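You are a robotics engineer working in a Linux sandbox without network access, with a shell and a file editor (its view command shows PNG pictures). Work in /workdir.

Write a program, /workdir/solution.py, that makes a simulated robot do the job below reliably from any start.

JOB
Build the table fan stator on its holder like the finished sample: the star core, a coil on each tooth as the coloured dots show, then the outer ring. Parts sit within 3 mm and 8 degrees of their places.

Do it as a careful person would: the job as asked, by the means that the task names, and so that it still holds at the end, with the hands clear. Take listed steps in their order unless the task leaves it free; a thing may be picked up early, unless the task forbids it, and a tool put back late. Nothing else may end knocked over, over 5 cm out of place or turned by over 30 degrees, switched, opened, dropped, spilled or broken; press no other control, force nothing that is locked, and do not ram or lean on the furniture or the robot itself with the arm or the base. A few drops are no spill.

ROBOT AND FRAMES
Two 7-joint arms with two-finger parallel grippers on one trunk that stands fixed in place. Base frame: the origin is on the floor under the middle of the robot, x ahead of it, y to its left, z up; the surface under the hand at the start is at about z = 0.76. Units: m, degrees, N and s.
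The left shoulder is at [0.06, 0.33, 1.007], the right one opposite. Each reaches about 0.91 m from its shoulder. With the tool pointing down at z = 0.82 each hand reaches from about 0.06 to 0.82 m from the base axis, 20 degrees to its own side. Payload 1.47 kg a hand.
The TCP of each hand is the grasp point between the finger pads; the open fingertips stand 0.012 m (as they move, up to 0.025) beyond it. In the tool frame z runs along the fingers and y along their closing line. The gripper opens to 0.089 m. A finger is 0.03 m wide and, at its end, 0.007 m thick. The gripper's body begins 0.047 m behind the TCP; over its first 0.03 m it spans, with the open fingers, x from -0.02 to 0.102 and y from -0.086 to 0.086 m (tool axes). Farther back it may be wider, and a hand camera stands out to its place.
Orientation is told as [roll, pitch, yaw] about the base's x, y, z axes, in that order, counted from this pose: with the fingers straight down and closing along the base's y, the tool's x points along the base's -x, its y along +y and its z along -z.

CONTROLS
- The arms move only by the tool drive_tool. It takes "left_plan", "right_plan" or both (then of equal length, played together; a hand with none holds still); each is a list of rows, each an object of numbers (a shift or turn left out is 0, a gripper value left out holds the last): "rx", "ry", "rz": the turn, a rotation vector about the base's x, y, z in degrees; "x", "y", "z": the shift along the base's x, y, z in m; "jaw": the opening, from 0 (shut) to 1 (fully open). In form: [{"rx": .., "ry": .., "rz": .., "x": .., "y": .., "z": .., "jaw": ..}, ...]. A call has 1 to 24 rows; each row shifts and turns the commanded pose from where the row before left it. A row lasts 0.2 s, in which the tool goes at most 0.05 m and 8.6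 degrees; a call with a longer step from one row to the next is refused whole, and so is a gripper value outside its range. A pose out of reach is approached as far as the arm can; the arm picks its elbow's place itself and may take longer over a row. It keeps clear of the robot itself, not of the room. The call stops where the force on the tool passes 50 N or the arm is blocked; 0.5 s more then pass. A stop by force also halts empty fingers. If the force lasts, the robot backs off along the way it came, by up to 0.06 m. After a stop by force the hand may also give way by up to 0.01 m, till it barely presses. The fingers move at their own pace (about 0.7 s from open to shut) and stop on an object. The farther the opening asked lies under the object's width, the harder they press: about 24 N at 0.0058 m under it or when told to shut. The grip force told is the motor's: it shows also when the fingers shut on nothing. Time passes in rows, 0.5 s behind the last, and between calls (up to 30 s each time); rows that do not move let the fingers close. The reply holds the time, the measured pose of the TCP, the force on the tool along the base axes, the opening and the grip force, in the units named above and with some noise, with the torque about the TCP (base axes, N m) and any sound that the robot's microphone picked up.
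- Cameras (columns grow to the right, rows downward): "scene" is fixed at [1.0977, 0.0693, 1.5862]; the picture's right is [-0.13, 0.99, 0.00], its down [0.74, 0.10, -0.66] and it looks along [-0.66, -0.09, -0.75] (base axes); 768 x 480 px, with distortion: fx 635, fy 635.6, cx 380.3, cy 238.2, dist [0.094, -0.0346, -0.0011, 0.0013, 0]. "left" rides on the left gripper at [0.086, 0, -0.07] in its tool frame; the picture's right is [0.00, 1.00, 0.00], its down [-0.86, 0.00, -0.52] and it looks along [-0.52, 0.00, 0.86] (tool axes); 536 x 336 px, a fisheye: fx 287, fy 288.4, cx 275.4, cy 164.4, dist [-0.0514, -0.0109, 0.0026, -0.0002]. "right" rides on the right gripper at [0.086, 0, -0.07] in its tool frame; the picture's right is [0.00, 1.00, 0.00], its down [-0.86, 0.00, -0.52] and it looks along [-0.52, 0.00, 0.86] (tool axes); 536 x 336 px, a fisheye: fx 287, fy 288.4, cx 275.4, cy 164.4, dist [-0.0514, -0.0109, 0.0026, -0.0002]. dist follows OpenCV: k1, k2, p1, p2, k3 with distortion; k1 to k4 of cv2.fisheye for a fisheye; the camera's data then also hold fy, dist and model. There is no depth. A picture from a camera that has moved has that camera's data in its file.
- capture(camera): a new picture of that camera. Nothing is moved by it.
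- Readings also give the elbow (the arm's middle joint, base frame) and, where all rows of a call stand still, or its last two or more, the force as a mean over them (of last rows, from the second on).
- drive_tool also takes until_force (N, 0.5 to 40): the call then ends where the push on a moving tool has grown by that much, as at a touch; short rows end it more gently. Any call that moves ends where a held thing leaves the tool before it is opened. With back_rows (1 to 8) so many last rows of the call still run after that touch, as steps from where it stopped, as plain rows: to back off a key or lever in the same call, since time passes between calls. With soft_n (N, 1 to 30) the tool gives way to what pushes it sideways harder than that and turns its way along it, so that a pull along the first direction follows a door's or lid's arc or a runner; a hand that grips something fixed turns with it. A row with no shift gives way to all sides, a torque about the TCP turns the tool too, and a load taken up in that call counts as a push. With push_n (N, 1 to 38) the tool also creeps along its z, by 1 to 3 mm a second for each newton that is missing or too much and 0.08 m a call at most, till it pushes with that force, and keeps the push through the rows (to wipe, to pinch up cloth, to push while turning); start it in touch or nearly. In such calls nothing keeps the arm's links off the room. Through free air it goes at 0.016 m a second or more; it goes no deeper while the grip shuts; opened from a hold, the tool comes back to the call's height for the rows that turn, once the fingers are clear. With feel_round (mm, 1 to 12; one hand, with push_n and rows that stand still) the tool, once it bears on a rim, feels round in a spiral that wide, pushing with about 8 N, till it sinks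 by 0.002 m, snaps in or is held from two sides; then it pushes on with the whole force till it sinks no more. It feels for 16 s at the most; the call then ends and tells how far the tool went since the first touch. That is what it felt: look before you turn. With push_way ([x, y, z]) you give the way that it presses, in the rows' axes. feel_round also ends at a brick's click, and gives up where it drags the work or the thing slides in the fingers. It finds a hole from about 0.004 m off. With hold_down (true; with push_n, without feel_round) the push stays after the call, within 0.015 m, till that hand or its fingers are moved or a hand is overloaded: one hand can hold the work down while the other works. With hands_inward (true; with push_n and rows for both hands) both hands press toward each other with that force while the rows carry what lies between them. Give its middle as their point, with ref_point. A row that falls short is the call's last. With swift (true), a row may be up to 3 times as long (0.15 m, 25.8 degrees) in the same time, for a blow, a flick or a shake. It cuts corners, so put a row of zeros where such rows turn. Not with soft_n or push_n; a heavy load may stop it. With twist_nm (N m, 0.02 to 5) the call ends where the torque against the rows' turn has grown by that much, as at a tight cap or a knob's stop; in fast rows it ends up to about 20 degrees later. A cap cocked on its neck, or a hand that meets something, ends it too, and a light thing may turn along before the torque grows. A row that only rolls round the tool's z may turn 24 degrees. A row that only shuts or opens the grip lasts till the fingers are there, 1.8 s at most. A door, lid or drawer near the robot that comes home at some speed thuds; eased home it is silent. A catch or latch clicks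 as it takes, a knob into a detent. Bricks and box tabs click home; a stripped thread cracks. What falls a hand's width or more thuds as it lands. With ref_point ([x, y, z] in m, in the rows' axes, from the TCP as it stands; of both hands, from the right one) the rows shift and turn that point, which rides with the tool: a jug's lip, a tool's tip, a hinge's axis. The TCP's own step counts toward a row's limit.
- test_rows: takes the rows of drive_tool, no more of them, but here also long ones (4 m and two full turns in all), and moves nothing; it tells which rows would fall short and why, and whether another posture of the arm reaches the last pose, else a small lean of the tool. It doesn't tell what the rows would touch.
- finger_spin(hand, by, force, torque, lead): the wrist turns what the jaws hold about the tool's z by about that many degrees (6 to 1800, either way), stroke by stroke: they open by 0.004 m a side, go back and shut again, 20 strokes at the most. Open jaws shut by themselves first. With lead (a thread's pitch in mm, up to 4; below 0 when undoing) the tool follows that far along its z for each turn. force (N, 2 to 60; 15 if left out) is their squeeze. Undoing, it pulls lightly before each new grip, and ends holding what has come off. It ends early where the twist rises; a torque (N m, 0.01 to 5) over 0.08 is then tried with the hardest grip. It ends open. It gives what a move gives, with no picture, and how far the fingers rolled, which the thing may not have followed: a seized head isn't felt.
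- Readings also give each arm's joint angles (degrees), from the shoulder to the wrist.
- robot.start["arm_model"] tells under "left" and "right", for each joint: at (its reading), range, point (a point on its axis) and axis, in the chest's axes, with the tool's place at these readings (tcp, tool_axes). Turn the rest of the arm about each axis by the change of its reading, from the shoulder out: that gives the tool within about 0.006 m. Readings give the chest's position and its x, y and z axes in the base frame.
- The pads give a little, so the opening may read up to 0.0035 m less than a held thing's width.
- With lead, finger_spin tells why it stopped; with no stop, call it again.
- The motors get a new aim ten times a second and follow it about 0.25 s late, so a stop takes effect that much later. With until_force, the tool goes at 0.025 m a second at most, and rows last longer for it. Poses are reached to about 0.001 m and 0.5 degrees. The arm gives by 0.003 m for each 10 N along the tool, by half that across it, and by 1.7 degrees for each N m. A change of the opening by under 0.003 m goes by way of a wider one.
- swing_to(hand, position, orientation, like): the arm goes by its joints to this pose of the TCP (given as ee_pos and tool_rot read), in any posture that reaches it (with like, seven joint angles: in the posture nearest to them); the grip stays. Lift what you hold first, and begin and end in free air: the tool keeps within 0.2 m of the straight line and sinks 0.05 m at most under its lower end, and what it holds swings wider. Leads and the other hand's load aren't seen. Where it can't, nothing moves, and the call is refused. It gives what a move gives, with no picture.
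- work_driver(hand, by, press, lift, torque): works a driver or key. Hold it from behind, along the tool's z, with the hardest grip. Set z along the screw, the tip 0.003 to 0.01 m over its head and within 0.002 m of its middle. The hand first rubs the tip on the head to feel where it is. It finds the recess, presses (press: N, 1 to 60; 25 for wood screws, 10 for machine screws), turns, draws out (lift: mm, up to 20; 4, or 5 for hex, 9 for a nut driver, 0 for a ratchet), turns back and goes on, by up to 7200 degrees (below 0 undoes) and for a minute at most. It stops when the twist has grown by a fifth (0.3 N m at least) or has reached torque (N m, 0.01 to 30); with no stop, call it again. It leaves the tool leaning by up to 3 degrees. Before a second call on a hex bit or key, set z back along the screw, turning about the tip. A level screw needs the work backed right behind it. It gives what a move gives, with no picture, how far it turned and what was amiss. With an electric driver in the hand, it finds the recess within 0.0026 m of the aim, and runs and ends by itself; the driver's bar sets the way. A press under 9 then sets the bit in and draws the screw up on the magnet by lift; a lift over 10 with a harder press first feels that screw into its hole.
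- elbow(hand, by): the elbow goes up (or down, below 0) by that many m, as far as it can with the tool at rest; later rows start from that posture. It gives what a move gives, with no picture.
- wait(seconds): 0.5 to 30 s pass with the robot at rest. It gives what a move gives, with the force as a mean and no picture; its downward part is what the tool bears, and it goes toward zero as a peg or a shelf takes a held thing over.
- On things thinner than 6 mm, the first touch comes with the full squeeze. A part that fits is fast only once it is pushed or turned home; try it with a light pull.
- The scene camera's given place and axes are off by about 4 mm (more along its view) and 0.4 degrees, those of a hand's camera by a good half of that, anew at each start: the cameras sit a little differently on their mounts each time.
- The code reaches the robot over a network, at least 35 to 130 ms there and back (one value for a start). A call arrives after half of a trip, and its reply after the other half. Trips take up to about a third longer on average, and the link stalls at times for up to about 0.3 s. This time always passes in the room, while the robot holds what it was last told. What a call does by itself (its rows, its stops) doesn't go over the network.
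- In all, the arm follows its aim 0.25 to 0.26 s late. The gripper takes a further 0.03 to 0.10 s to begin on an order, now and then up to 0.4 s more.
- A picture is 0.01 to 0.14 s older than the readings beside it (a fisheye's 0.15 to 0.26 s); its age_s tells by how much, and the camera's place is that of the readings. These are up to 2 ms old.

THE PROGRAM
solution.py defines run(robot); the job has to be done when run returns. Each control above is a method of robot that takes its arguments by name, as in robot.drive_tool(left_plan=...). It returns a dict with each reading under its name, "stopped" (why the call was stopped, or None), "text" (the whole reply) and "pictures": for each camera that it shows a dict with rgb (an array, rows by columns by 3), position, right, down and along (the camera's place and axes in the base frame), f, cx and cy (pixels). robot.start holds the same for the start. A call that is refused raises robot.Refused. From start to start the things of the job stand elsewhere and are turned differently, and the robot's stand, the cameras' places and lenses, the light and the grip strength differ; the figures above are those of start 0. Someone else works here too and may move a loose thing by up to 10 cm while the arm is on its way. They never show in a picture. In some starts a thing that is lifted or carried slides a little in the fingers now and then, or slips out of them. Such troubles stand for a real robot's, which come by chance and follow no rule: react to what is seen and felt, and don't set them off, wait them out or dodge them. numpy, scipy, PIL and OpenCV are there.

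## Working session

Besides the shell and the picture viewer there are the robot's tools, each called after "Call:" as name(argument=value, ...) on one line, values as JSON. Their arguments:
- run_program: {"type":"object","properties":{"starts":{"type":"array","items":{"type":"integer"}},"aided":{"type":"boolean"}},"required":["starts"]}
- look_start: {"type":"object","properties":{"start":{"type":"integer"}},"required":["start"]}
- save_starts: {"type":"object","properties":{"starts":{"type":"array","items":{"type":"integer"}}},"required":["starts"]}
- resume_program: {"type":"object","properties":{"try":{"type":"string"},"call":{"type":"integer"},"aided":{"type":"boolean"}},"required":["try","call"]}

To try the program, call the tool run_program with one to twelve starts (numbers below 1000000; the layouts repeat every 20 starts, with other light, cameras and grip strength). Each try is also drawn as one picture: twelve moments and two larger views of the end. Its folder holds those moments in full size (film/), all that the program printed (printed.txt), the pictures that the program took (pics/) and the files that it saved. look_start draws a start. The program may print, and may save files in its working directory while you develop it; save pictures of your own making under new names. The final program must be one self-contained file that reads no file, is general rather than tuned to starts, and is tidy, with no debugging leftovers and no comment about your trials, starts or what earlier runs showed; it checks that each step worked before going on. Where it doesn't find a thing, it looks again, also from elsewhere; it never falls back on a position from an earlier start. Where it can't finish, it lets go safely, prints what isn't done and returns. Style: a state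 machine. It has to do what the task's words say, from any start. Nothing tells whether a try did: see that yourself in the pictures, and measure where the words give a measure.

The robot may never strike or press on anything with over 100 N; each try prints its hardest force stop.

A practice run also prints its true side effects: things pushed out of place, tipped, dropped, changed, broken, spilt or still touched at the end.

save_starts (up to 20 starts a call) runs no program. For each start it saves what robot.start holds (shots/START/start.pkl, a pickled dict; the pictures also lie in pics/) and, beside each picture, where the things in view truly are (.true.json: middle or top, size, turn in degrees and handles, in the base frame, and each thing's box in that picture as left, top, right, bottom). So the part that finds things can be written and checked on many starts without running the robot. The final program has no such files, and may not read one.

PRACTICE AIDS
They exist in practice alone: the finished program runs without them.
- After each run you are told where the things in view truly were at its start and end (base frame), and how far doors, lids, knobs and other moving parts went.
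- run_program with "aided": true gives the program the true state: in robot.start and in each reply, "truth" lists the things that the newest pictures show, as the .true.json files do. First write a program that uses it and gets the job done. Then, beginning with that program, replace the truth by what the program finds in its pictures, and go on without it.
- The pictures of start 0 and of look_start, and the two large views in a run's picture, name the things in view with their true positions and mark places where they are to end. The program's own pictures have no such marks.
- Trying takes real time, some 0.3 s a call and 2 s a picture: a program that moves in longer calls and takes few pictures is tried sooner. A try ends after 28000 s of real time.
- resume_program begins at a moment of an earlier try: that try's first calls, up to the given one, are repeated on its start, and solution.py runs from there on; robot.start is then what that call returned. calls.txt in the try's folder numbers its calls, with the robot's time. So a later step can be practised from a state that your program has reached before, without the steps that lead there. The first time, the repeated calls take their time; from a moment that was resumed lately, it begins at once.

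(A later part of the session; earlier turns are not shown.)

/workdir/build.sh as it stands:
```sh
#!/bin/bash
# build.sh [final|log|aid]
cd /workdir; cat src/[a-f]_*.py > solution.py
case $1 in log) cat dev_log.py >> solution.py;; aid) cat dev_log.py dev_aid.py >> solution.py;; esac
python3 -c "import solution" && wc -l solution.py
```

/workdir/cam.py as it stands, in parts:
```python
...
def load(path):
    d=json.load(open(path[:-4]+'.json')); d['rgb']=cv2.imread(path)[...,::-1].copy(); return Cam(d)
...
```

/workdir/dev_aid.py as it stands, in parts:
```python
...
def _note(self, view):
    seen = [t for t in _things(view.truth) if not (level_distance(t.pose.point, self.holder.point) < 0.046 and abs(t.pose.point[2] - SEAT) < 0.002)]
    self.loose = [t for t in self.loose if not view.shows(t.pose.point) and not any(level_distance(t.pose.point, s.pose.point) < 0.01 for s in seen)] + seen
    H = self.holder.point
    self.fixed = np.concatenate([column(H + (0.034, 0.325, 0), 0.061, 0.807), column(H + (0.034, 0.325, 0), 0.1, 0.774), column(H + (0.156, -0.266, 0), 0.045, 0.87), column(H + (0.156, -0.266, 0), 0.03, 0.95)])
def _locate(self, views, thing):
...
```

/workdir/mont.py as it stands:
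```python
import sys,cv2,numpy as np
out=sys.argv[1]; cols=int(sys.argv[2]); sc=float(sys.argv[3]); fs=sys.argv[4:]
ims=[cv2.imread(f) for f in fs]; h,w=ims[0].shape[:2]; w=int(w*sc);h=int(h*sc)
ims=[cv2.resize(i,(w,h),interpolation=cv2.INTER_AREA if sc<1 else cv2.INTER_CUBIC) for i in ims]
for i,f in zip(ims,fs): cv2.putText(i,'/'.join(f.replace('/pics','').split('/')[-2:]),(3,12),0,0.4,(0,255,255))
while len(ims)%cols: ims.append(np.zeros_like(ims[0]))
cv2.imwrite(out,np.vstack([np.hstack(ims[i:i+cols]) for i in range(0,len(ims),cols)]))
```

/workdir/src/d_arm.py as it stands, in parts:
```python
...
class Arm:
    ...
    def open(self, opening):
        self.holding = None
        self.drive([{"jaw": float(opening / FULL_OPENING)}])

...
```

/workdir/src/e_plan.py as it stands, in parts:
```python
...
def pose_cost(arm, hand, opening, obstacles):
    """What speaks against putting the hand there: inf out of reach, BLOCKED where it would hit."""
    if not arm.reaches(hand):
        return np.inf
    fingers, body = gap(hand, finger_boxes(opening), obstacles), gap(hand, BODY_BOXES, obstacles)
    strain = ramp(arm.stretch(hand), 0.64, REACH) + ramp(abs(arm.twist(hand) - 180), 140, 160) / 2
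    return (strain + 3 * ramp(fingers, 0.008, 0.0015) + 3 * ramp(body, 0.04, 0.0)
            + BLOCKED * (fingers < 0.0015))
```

```bash
cd /workdir && ls runs/011_start0/pics | grep png | tr '\n' ' ' | cut -c1-900; python3 mont.py v/a.png 3 1 runs/011_start0/pics/{222,225,230,246,268,271}_right.png; python3 - <<'E'
import pickle
L=pickle.load(open('/workdir/runs/011_start0/log.pkl','rb'))
for l in L:
    if 222<=l['call']<=275 and l['tag'] in('approach','recover'):
        print(l['call'],l['tag'],l['hand'][0].round(4),[t for t in l['truth'] if 'oil' in t['name'] or (abs(t['centre'][1]+0.187)<0.02 and 'coil' in t['name'])])
E
```

```text
000_left.png 000_right.png 000_scene.png 006_right.png 010_right.png 015_right.png 019_right.png 025_right.png 031_left.png 034_left.png 040_left.png 043_left.png 050_left.png 054_left.png 057_left.png 066_left.png 074_left.png 079_left.png 082_left.png 090_left.png 101_left.png 107_right.png 111_right.png 119_right.png 127_right.png 132_right.png 135_right.png 144_right.png 154_right.png 158_right.png 161_right.png 170_right.png 178_right.png 184_left.png 187_left.png 194_left.png 203_left.png 208_left.png 211_left.png 218_left.png 228_left.png 233_left.png 236_left.png 243_left.png 251_left.png 256_right.png 260_right.png 265_right.png 270_right.png 275_left.png 279_right.png 282_right.png 288_right.png 293_right.png 298_left.png 302_right.png 306_right.png 314_right.png 322_right.png 325_right.png 328_right.png 337_right.png 343_right.png 346_right.png 350_right.png 
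222 approach [ 0.6107 -0.1857  0.874 ] [{'name': 'blue coil', 'centre': [0.633, 0.0, 0.786], 'size': [0.016, 0.023, 0.033], 'yaw': 180.0, 'tilt': 0, 'foot_top_z': [0.77, 0.803]}, {'name': 'blue coil', 'centre': [0.59, -0.043, 0.786], 'size': [0.016, 0.023, 0.033], 'yaw': -90.0, 'tilt': 0, 'foot_top_z': [0.77, 0.803]}, {'name': 'blue coil', 'centre': [0.547, 0.0, 0.786], 'size': [0.016, 0.023, 0.033], 'yaw': 0.0, 'tilt': 0, 'foot_top_z': [0.77, 0.803]}, {'name': 'blue coil', 'centre': [0.59, 0.042, 0.786], 'size': [0.016, 0.023, 0.033], 'yaw': -90.0, 'tilt': 0, 'foot_top_z': [0.77, 0.803]}, {'name': 'yellow coil', 'centre': [0.621, 0.03, 0.786], 'size': [0.016, 0.023, 0.033], 'yaw': -135.0, 'tilt': 0, 'foot_top_z': [0.77, 0.803]}, {'name': 'yellow coil', 'centre': [0.62, -0.031, 0.786], 'size': [0.016, 0.023, 0.033], 'yaw': 135.0, 'tilt': 0, 'foot_top_z': [0.77, 0.803]}, {'name': 'yellow coil', 'centre': [0.56, -0.031, 0.786], 'size': [0.016, 0.023, 0.033], 'yaw': -135.0, 'tilt': 0, 'foot_top_z': [0.77, 0.803]}, {'name': 'yellow coil', 'centre': [0.641, -0.187, 0.776], 'size': [0.016, 0.023, 0.033], 'yaw': -7.0, 'tilt': 0, 'foot_top_z': [0.76, 0.793]}, {'name': 'oil can', 'centre': [0.755, -0.29, 0.853], 'size': [0.186, 0.078, 0.186], 'yaw': 110.0, 'tilt': 0, 'foot_top_z': [0.76, 0.946], 'handles': [[0.724, -0.204, 0.819]]}]
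225 approach [ 0.6301 -0.1856  0.8362] [{'name': 'blue coil', 'centre': [0.633, 0.0, 0.786], 'size': [0.016, 0.023, 0.033], 'yaw': 180.0, 'tilt': 0, 'foot_top_z': [0.77, 0.803]}, {'name': 'blue coil', 'centre': [0.59, -0.043, 0.786], 'size': [0.016, 0.023, 0.033], 'yaw': -90.0, 'tilt': 0, 'foot_top_z': [0.77, 0.803]}, {'name': 'blue coil', 'centre': [0.547, 0.0, 0.786], 'size': [0.016, 0.023, 0.033], 'yaw': 0.0, 'tilt': 0, 'foot_top_z': [0.77, 0.803]}, {'name': 'blue coil', 'centre': [0.59, 0.042, 0.786], 'size': [0.016, 0.023, 0.033], 'yaw': -90.0, 'tilt': 0, 'foot_top_z': [0.77, 0.803]}, {'name': 'yellow coil', 'centre': [0.621, 0.03, 0.786], 'size': [0.016, 0.023, 0.033], 'yaw': -135.0, 'tilt': 0, 'foot_top_z': [0.77, 0.803]}, {'name': 'yellow coil', 'centre': [0.62, -0.031, 0.786], 'size': [0.016, 0.023, 0.033], 'yaw': 135.0, 'tilt': 0, 'foot_top_z': [0.77, 0.803]}, {'name': 'yellow coil', 'centre': [0.56, -0.031, 0.786], 'size': [0.016, 0.023, 0.033], 'yaw': -135.0, 'tilt': 0, 'foot_top_z': [0.77, 0.803]}, {'name': 'yellow coil', 'centre': [0.641, -0.187, 0.776], 'size': [0.016, 0.023, 0.033], 'yaw': -7.0, 'tilt': 0, 'foot_top_z': [0.76, 0.793]}, {'name': 'oil can', 'centre': [0.755, -0.29, 0.853], 'size': [0.186, 0.078, 0.186], 'yaw': 110.0, 'tilt': 0, 'foot_top_z': [0.76, 0.946], 'handles': [[0.724, -0.204, 0.819]]}]
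230 recover [ 0.6302 -0.1855  0.8878] [{'name': 'blue coil', 'centre': [0.633, 0.0, 0.786], 'size': [0.016, 0.023, 0.033], 'yaw': 180.0, 'tilt': 0, 'foot_top_z': [0.77, 0.803]}, {'name': 'blue coil', 'centre': [0.59, -0.043, 0.786], 'size': [0.016, 0.023, 0.033], 'yaw': -90.0, 'tilt': 0, 'foot_top_z': [0.77, 0.803]}, {'name': 'blue coil', 'centre': [0.547, 0.0, 0.786], 'size': [0.016, 0.023, 0.033], 'yaw': 0.0, 'tilt': 0, 'foot_top_z': [0.77, 0.803]}, {'name': 'blue coil', 'centre': [0.59, 0.042, 0.786], 'size': [0.016, 0.023, 0.033], 'yaw': -90.0, 'tilt': 0, 'foot_top_z': [0.77, 0.803]}, {'name': 'yellow coil', 'centre': [0.621, 0.03, 0.786], 'size': [0.016, 0.023, 0.033], 'yaw': -135.0, 'tilt': 0, 'foot_top_z': [0.77, 0.803]}, {'name': 'yellow coil', 'centre': [0.62, -0.031, 0.786], 'size': [0.016, 0.023, 0.033], 'yaw': 135.0, 'tilt': 0, 'foot_top_z': [0.77, 0.803]}, {'name': 'yellow coil', 'centre': [0.56, -0.031, 0.786], 'size': [0.016, 0.023, 0.033], 'yaw': -135.0, 'tilt': 0, 'foot_top_z': [0.77, 0.803]}, {'name': 'yellow coil', 'centre': [0.641, -0.187, 0.776], 'size': [0.016, 0.023, 0.033], 'yaw': -7.0, 'tilt': 0, 'foot_top_z': [0.76, 0.793]}, {'name': 'oil can', 'centre': [0.755, -0.29, 0.853], 'size': [0.186, 0.078, 0.186], 'yaw': 109.0, 'tilt': 0, 'foot_top_z': [0.76, 0.946], 'handles': [[0.725, -0.204, 0.819]]}]
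243 approach [ 0.6103 -0.1835  0.8761] [{'name': 'blue coil', 'centre': [0.633, 0.0, 0.786], 'size': [0.016, 0.023, 0.033], 'yaw': 180.0, 'tilt': 0, 'foot_top_z': [0.77, 0.803]}, {'name': 'blue coil', 'centre': [0.59, -0.043, 0.786], 'size': [0.016, 0.023, 0.033], 'yaw': -90.0, 'tilt': 0, 'foot_top_z': [0.77, 0.803]}, {'name': 'blue coil', 'centre': [0.547, 0.0, 0.786], 'size': [0.016, 0.023, 0.033], 'yaw': 0.0, 'tilt': 0, 'foot_top_z': [0.77, 0.803]}, {'name': 'blue coil', 'centre': [0.59, 0.042, 0.786], 'size': [0.016, 0.023, 0.033], 'yaw': -90.0, 'tilt': 0, 'foot_top_z': [0.77, 0.803]}, {'name': 'yellow coil', 'centre': [0.621, 0.03, 0.786], 'size': [0.016, 0.023, 0.033], 'yaw': -135.0, 'tilt': 0, 'foot_top_z': [0.77, 0.803]}, {'name': 'yellow coil', 'centre': [0.62, -0.031, 0.786], 'size': [0.016, 0.023, 0.033], 'yaw': 135.0, 'tilt': 0, 'foot_top_z': [0.77, 0.803]}, {'name': 'yellow coil', 'centre': [0.56, -0.031, 0.786], 'size': [0.016, 0.023, 0.033], 'yaw': -135.0, 'tilt': 0, 'foot_top_z': [0.77, 0.803]}, {'name': 'yellow coil', 'centre': [0.641, -0.187, 0.776], 'size': [0.016, 0.023, 0.033], 'yaw': -7.0, 'tilt': 0, 'foot_top_z': [0.76, 0.793]}, {'name': 'oil can', 'centre': [0.755, -0.29, 0.853], 'size': [0.186, 0.078, 0.186], 'yaw': 109.0, 'tilt': 0, 'foot_top_z': [0.76, 0.946], 'handles': [[0.725, -0.204, 0.819]]}]
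246 approach [ 0.6288 -0.1864  0.8357] [{'name': 'blue coil', 'centre': [0.633, 0.0, 0.786], 'size': [0.016, 0.023, 0.033], 'yaw': 180.0, 'tilt': 0, 'foot_top_z': [0.77, 0.803]}, {'name': 'blue coil', 'centre': [0.59, -0.043, 0.786], 'size': [0.016, 0.023, 0.033], 'yaw': -90.0, 'tilt': 0, 'foot_top_z': [0.77, 0.803]}, {'name': 'blue coil', 'centre': [0.547, 0.0, 0.786], 'size': [0.016, 0.023, 0.033], 'yaw': 0.0, 'tilt': 0, 'foot_top_z': [0.77, 0.803]}, {'name': 'blue coil', 'centre': [0.59, 0.042, 0.786], 'size': [0.016, 0.023, 0.033], 'yaw': -90.0, 'tilt': 0, 'foot_top_z': [0.77, 0.803]}, {'name': 'yellow coil', 'centre': [0.621, 0.03, 0.786], 'size': [0.016, 0.023, 0.033], 'yaw': -135.0, 'tilt': 0, 'foot_top_z': [0.77, 0.803]}, {'name': 'yellow coil', 'centre': [0.62, -0.031, 0.786], 'size': [0.016, 0.023, 0.033], 'yaw': 135.0, 'tilt': 0, 'foot_top_z': [0.77, 0.803]}, {'name': 'yellow coil', 'centre': [0.56, -0.031, 0.786], 'size': [0.016, 0.023, 0.033], 'yaw': -135.0, 'tilt': 0, 'foot_top_z': [0.77, 0.803]}, {'name': 'yellow coil', 'centre': [0.641, -0.187, 0.776], 'size': [0.016, 0.023, 0.033], 'yaw': -7.0, 'tilt': 0, 'foot_top_z': [0.76, 0.793]}, {'name': 'oil can', 'centre': [0.755, -0.29, 0.853], 'size': [0.186, 0.078, 0.186], 'yaw': 109.0, 'tilt': 0, 'foot_top_z': [0.76, 0.946], 'handles': [[0.725, -0.204, 0.819]]}]
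251 recover [ 0.6279 -0.1854  0.8901] [{'name': 'blue coil', 'centre': [0.633, 0.0, 0.786], 'size': [0.016, 0.023, 0.033], 'yaw': 180.0, 'tilt': 0, 'foot_top_z': [0.77, 0.803]}, {'name': 'blue coil', 'centre': [0.59, -0.043, 0.786], 'size': [0.016, 0.023, 0.033], 'yaw': -90.0, 'tilt': 0, 'foot_top_z': [0.77, 0.803]}, {'name': 'blue coil', 'centre': [0.547, 0.0, 0.786], 'size': [0.016, 0.023, 0.033], 'yaw': 0.0, 'tilt': 0, 'foot_top_z': [0.77, 0.803]}, {'name': 'blue coil', 'centre': [0.59, 0.042, 0.786], 'size': [0.016, 0.023, 0.033], 'yaw': -90.0, 'tilt': 0, 'foot_top_z': [0.77, 0.803]}, {'name': 'yellow coil', 'centre': [0.621, 0.03, 0.786], 'size': [0.016, 0.023, 0.033], 'yaw': -135.0, 'tilt': 0, 'foot_top_z': [0.77, 0.803]}, {'name': 'yellow coil', 'centre': [0.62, -0.031, 0.786], 'size': [0.016, 0.023, 0.033], 'yaw': 135.0, 'tilt': 0, 'foot_top_z': [0.77, 0.803]}, {'name': 'yellow coil', 'centre': [0.56, -0.031, 0.786], 'size': [0.016, 0.023, 0.033], 'yaw': -135.0, 'tilt': 0, 'foot_top_z': [0.77, 0.803]}, {'name': 'yellow coil', 'centre': [0.641, -0.187, 0.776], 'size': [0.016, 0.023, 0.033], 'yaw': -7.0, 'tilt': 0, 'foot_top_z': [0.76, 0.793]}, {'name': 'oil can', 'centre': [0.755, -0.29, 0.853], 'size': [0.186, 0.078, 0.186], 'yaw': 108.0, 'tilt': 0, 'foot_top_z': [0.76, 0.946], 'handles': [[0.726, -0.204, 0.819]]}]
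264 approach [ 0.6119 -0.1847  0.876 ] [{'name': 'blue coil', 'centre': [0.633, 0.0, 0.786], 'size': [0.016, 0.023, 0.033], 'yaw': 180.0, 'tilt': 0, 'foot_top_z': [0.77, 0.803]}, {'name': 'blue coil', 'centre': [0.59, -0.043, 0.786], 'size': [0.016, 0.023, 0.033], 'yaw': -90.0, 'tilt': 0, 'foot_top_z': [0.77, 0.803]}, {'name': 'blue coil', 'centre': [0.547, 0.0, 0.786], 'size': [0.016, 0.023, 0.033], 'yaw': 0.0, 'tilt': 0, 'foot_top_z': [0.77, 0.803]}, {'name': 'blue coil', 'centre': [0.59, 0.042, 0.786], 'size': [0.016, 0.023, 0.033], 'yaw': -90.0, 'tilt': 0, 'foot_top_z': [0.77, 0.803]}, {'name': 'yellow coil', 'centre': [0.621, 0.03, 0.786], 'size': [0.016, 0.023, 0.033], 'yaw': -135.0, 'tilt': 0, 'foot_top_z': [0.77, 0.803]}, {'name': 'yellow coil', 'centre': [0.62, -0.031, 0.786], 'size': [0.016, 0.023, 0.033], 'yaw': 135.0, 'tilt': 0, 'foot_top_z': [0.77, 0.803]}, {'name': 'yellow coil', 'centre': [0.56, -0.031, 0.786], 'size': [0.016, 0.023, 0.033], 'yaw': -135.0, 'tilt': 0, 'foot_top_z': [0.77, 0.803]}, {'name': 'yellow coil', 'centre': [0.641, -0.187, 0.776], 'size': [0.016, 0.023, 0.033], 'yaw': -7.0, 'tilt': 0, 'foot_top_z': [0.76, 0.793]}, {'name': 'oil can', 'centre': [0.755, -0.29, 0.853], 'size': [0.186, 0.078, 0.186], 'yaw': 108.0, 'tilt': 0, 'foot_top_z': [0.76, 0.946], 'handles': [[0.726, -0.204, 0.819]]}]
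268 approach [ 0.6287 -0.1855  0.8341] [{'name': 'blue coil', 'centre': [0.633, 0.0, 0.786], 'size': [0.016, 0.023, 0.033], 'yaw': 180.0, 'tilt': 0, 'foot_top_z': [0.77, 0.803]}, {'name': 'blue coil', 'centre': [0.59, -0.043, 0.786], 'size': [0.016, 0.023, 0.033], 'yaw': -90.0, 'tilt': 0, 'foot_top_z': [0.77, 0.803]}, {'name': 'blue coil', 'centre': [0.547, 0.0, 0.786], 'size': [0.016, 0.023, 0.033], 'yaw': 0.0, 'tilt': 0, 'foot_top_z': [0.77, 0.803]}, {'name': 'blue coil', 'centre': [0.59, 0.042, 0.786], 'size': [0.016, 0.023, 0.033], 'yaw': -90.0, 'tilt': 0, 'foot_top_z': [0.77, 0.803]}, {'name': 'yellow coil', 'centre': [0.621, 0.03, 0.786], 'size': [0.016, 0.023, 0.033], 'yaw': -135.0, 'tilt': 0, 'foot_top_z': [0.77, 0.803]}, {'name': 'yellow coil', 'centre': [0.62, -0.031, 0.786], 'size': [0.016, 0.023, 0.033], 'yaw': 135.0, 'tilt': 0, 'foot_top_z': [0.77, 0.803]}, {'name': 'yellow coil', 'centre': [0.56, -0.031, 0.786], 'size': [0.016, 0.023, 0.033], 'yaw': -135.0, 'tilt': 0, 'foot_top_z': [0.77, 0.803]}, {'name': 'yellow coil', 'centre': [0.641, -0.187, 0.776], 'size': [0.016, 0.023, 0.033], 'yaw': -7.0, 'tilt': 0, 'foot_top_z': [0.76, 0.793]}, {'name': 'oil can', 'centre': [0.755, -0.29, 0.853], 'size': [0.186, 0.078, 0.186], 'yaw': 108.0, 'tilt': 0, 'foot_top_z': [0.76, 0.946], 'handles': [[0.726, -0.204, 0.819]]}][ WARN:0@0.010] global loadsave.cpp:275 findDecoder imread_('runs/011_start0/pics/222_right.png'): can't open/read file: check file path/integrity
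[ WARN:0@0.010] global loadsave.cpp:275 findDecoder imread_('runs/011_start0/pics/225_right.png'): can't open/read file: check file path/integrity
[ WARN:0@0.010] global loadsave.cpp:275 findDecoder imread_('runs/011_start0/pics/230_right.png'): can't open/read file: check file path/integrity
[ WARN:0@0.010] global loadsave.cpp:275 findDecoder imread_('runs/011_start0/pics/246_right.png'): can't open/read file: check file path/integrity
[ WARN:0@0.010] global loadsave.cpp:275 findDecoder imread_('runs/011_start0/pics/268_right.png'): can't open/read file: check file path/integrity
[ WARN:0@0.010] global loadsave.cpp:275 findDecoder imread_('runs/011_start0/pics/271_right.png'): can't open/read file: check file path/integrity
Traceback (most recent call last):
  File "/workdir/mont.py", line 3, in <module>
    ims=[cv2.imread(f) for f in fs]; h,w=ims[0].shape[:2]; w=int(w*sc);h=int(h*sc)
                                         ^^^^^^^^^^^^
AttributeError: 'NoneType' object has no attribute 'shape'
```

View /workdir/v/a.png

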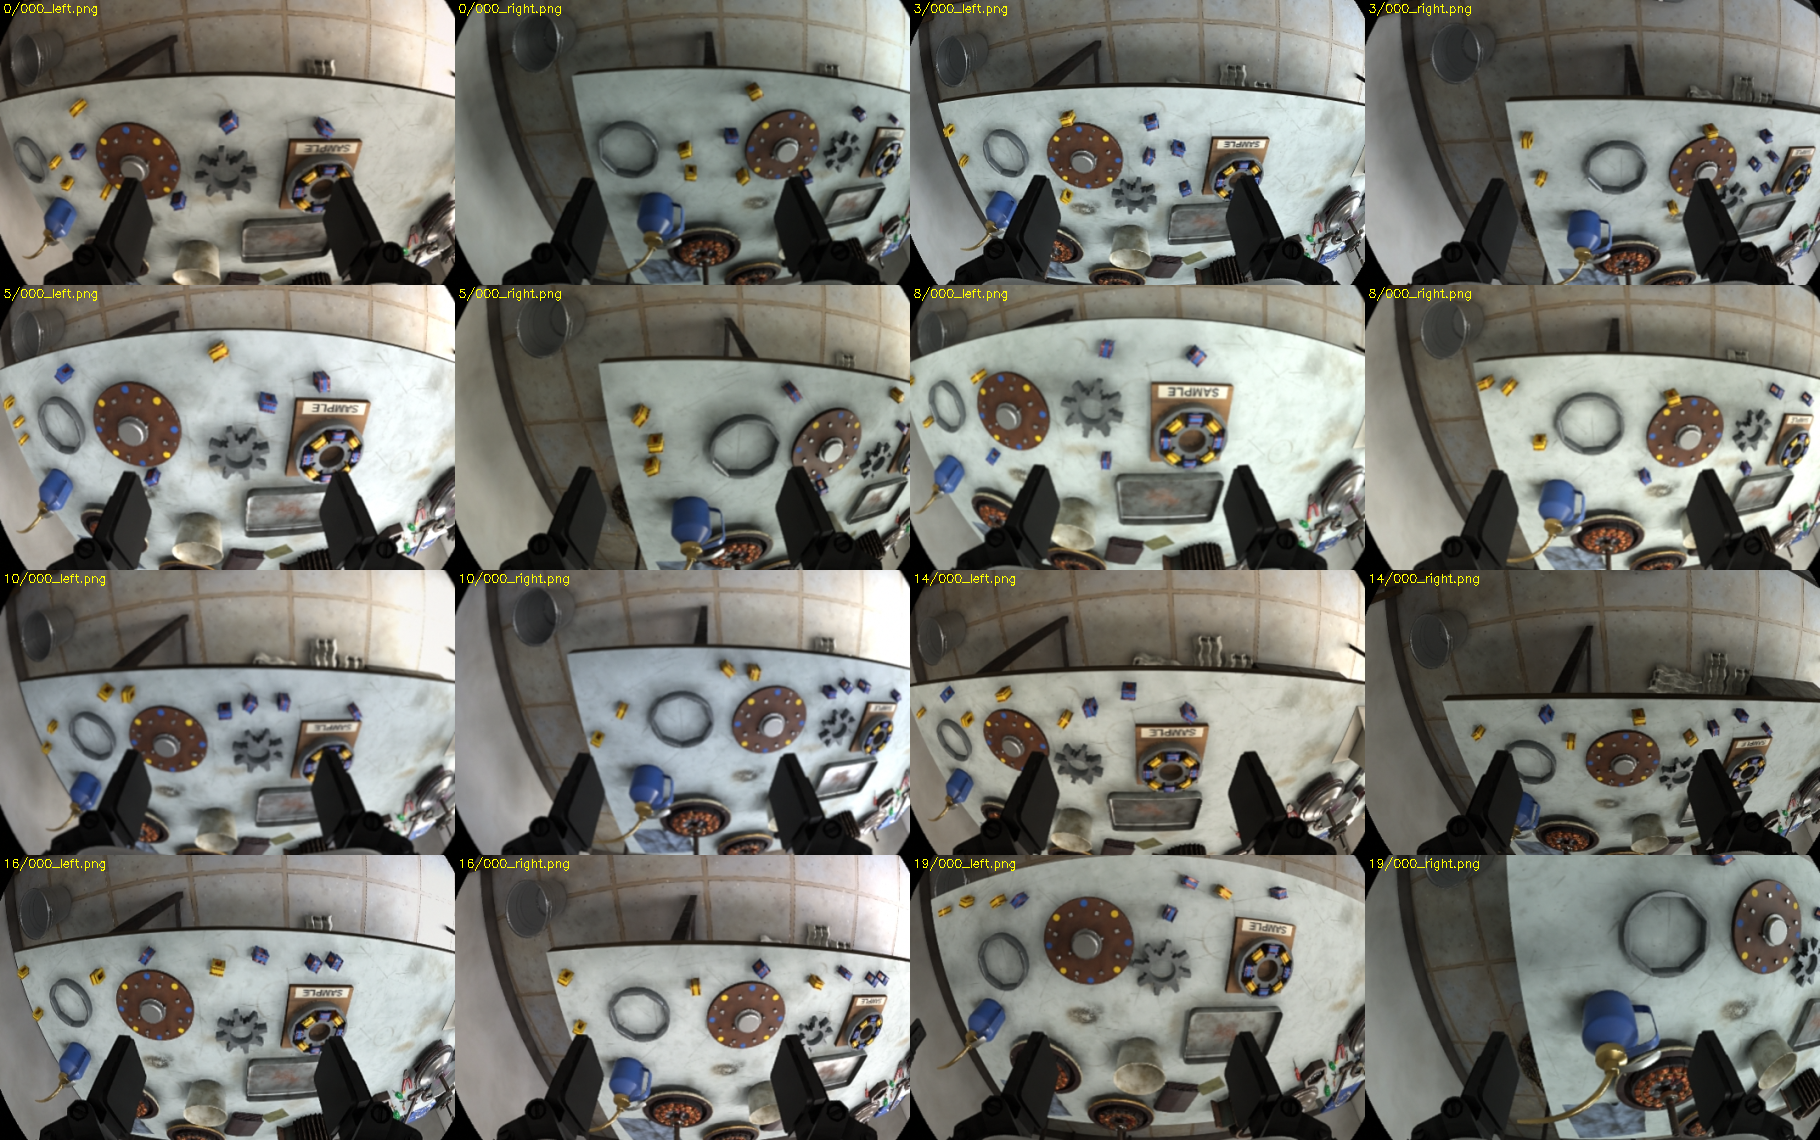

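```bash
cd /workdir && sed -i 's/column(H + (0.156, -0.266, 0), 0.045, 0.87)/column(H + (0.156, -0.266, 0), 0.08, 0.89)/' dev_aid.py && sed -i 's/3 \* ramp(body, 0.04, 0.0)/8 * ramp(body, 0.03, 0.0)/' src/e_plan.py && ./build.sh aid
```

```text
955 solution.py
```

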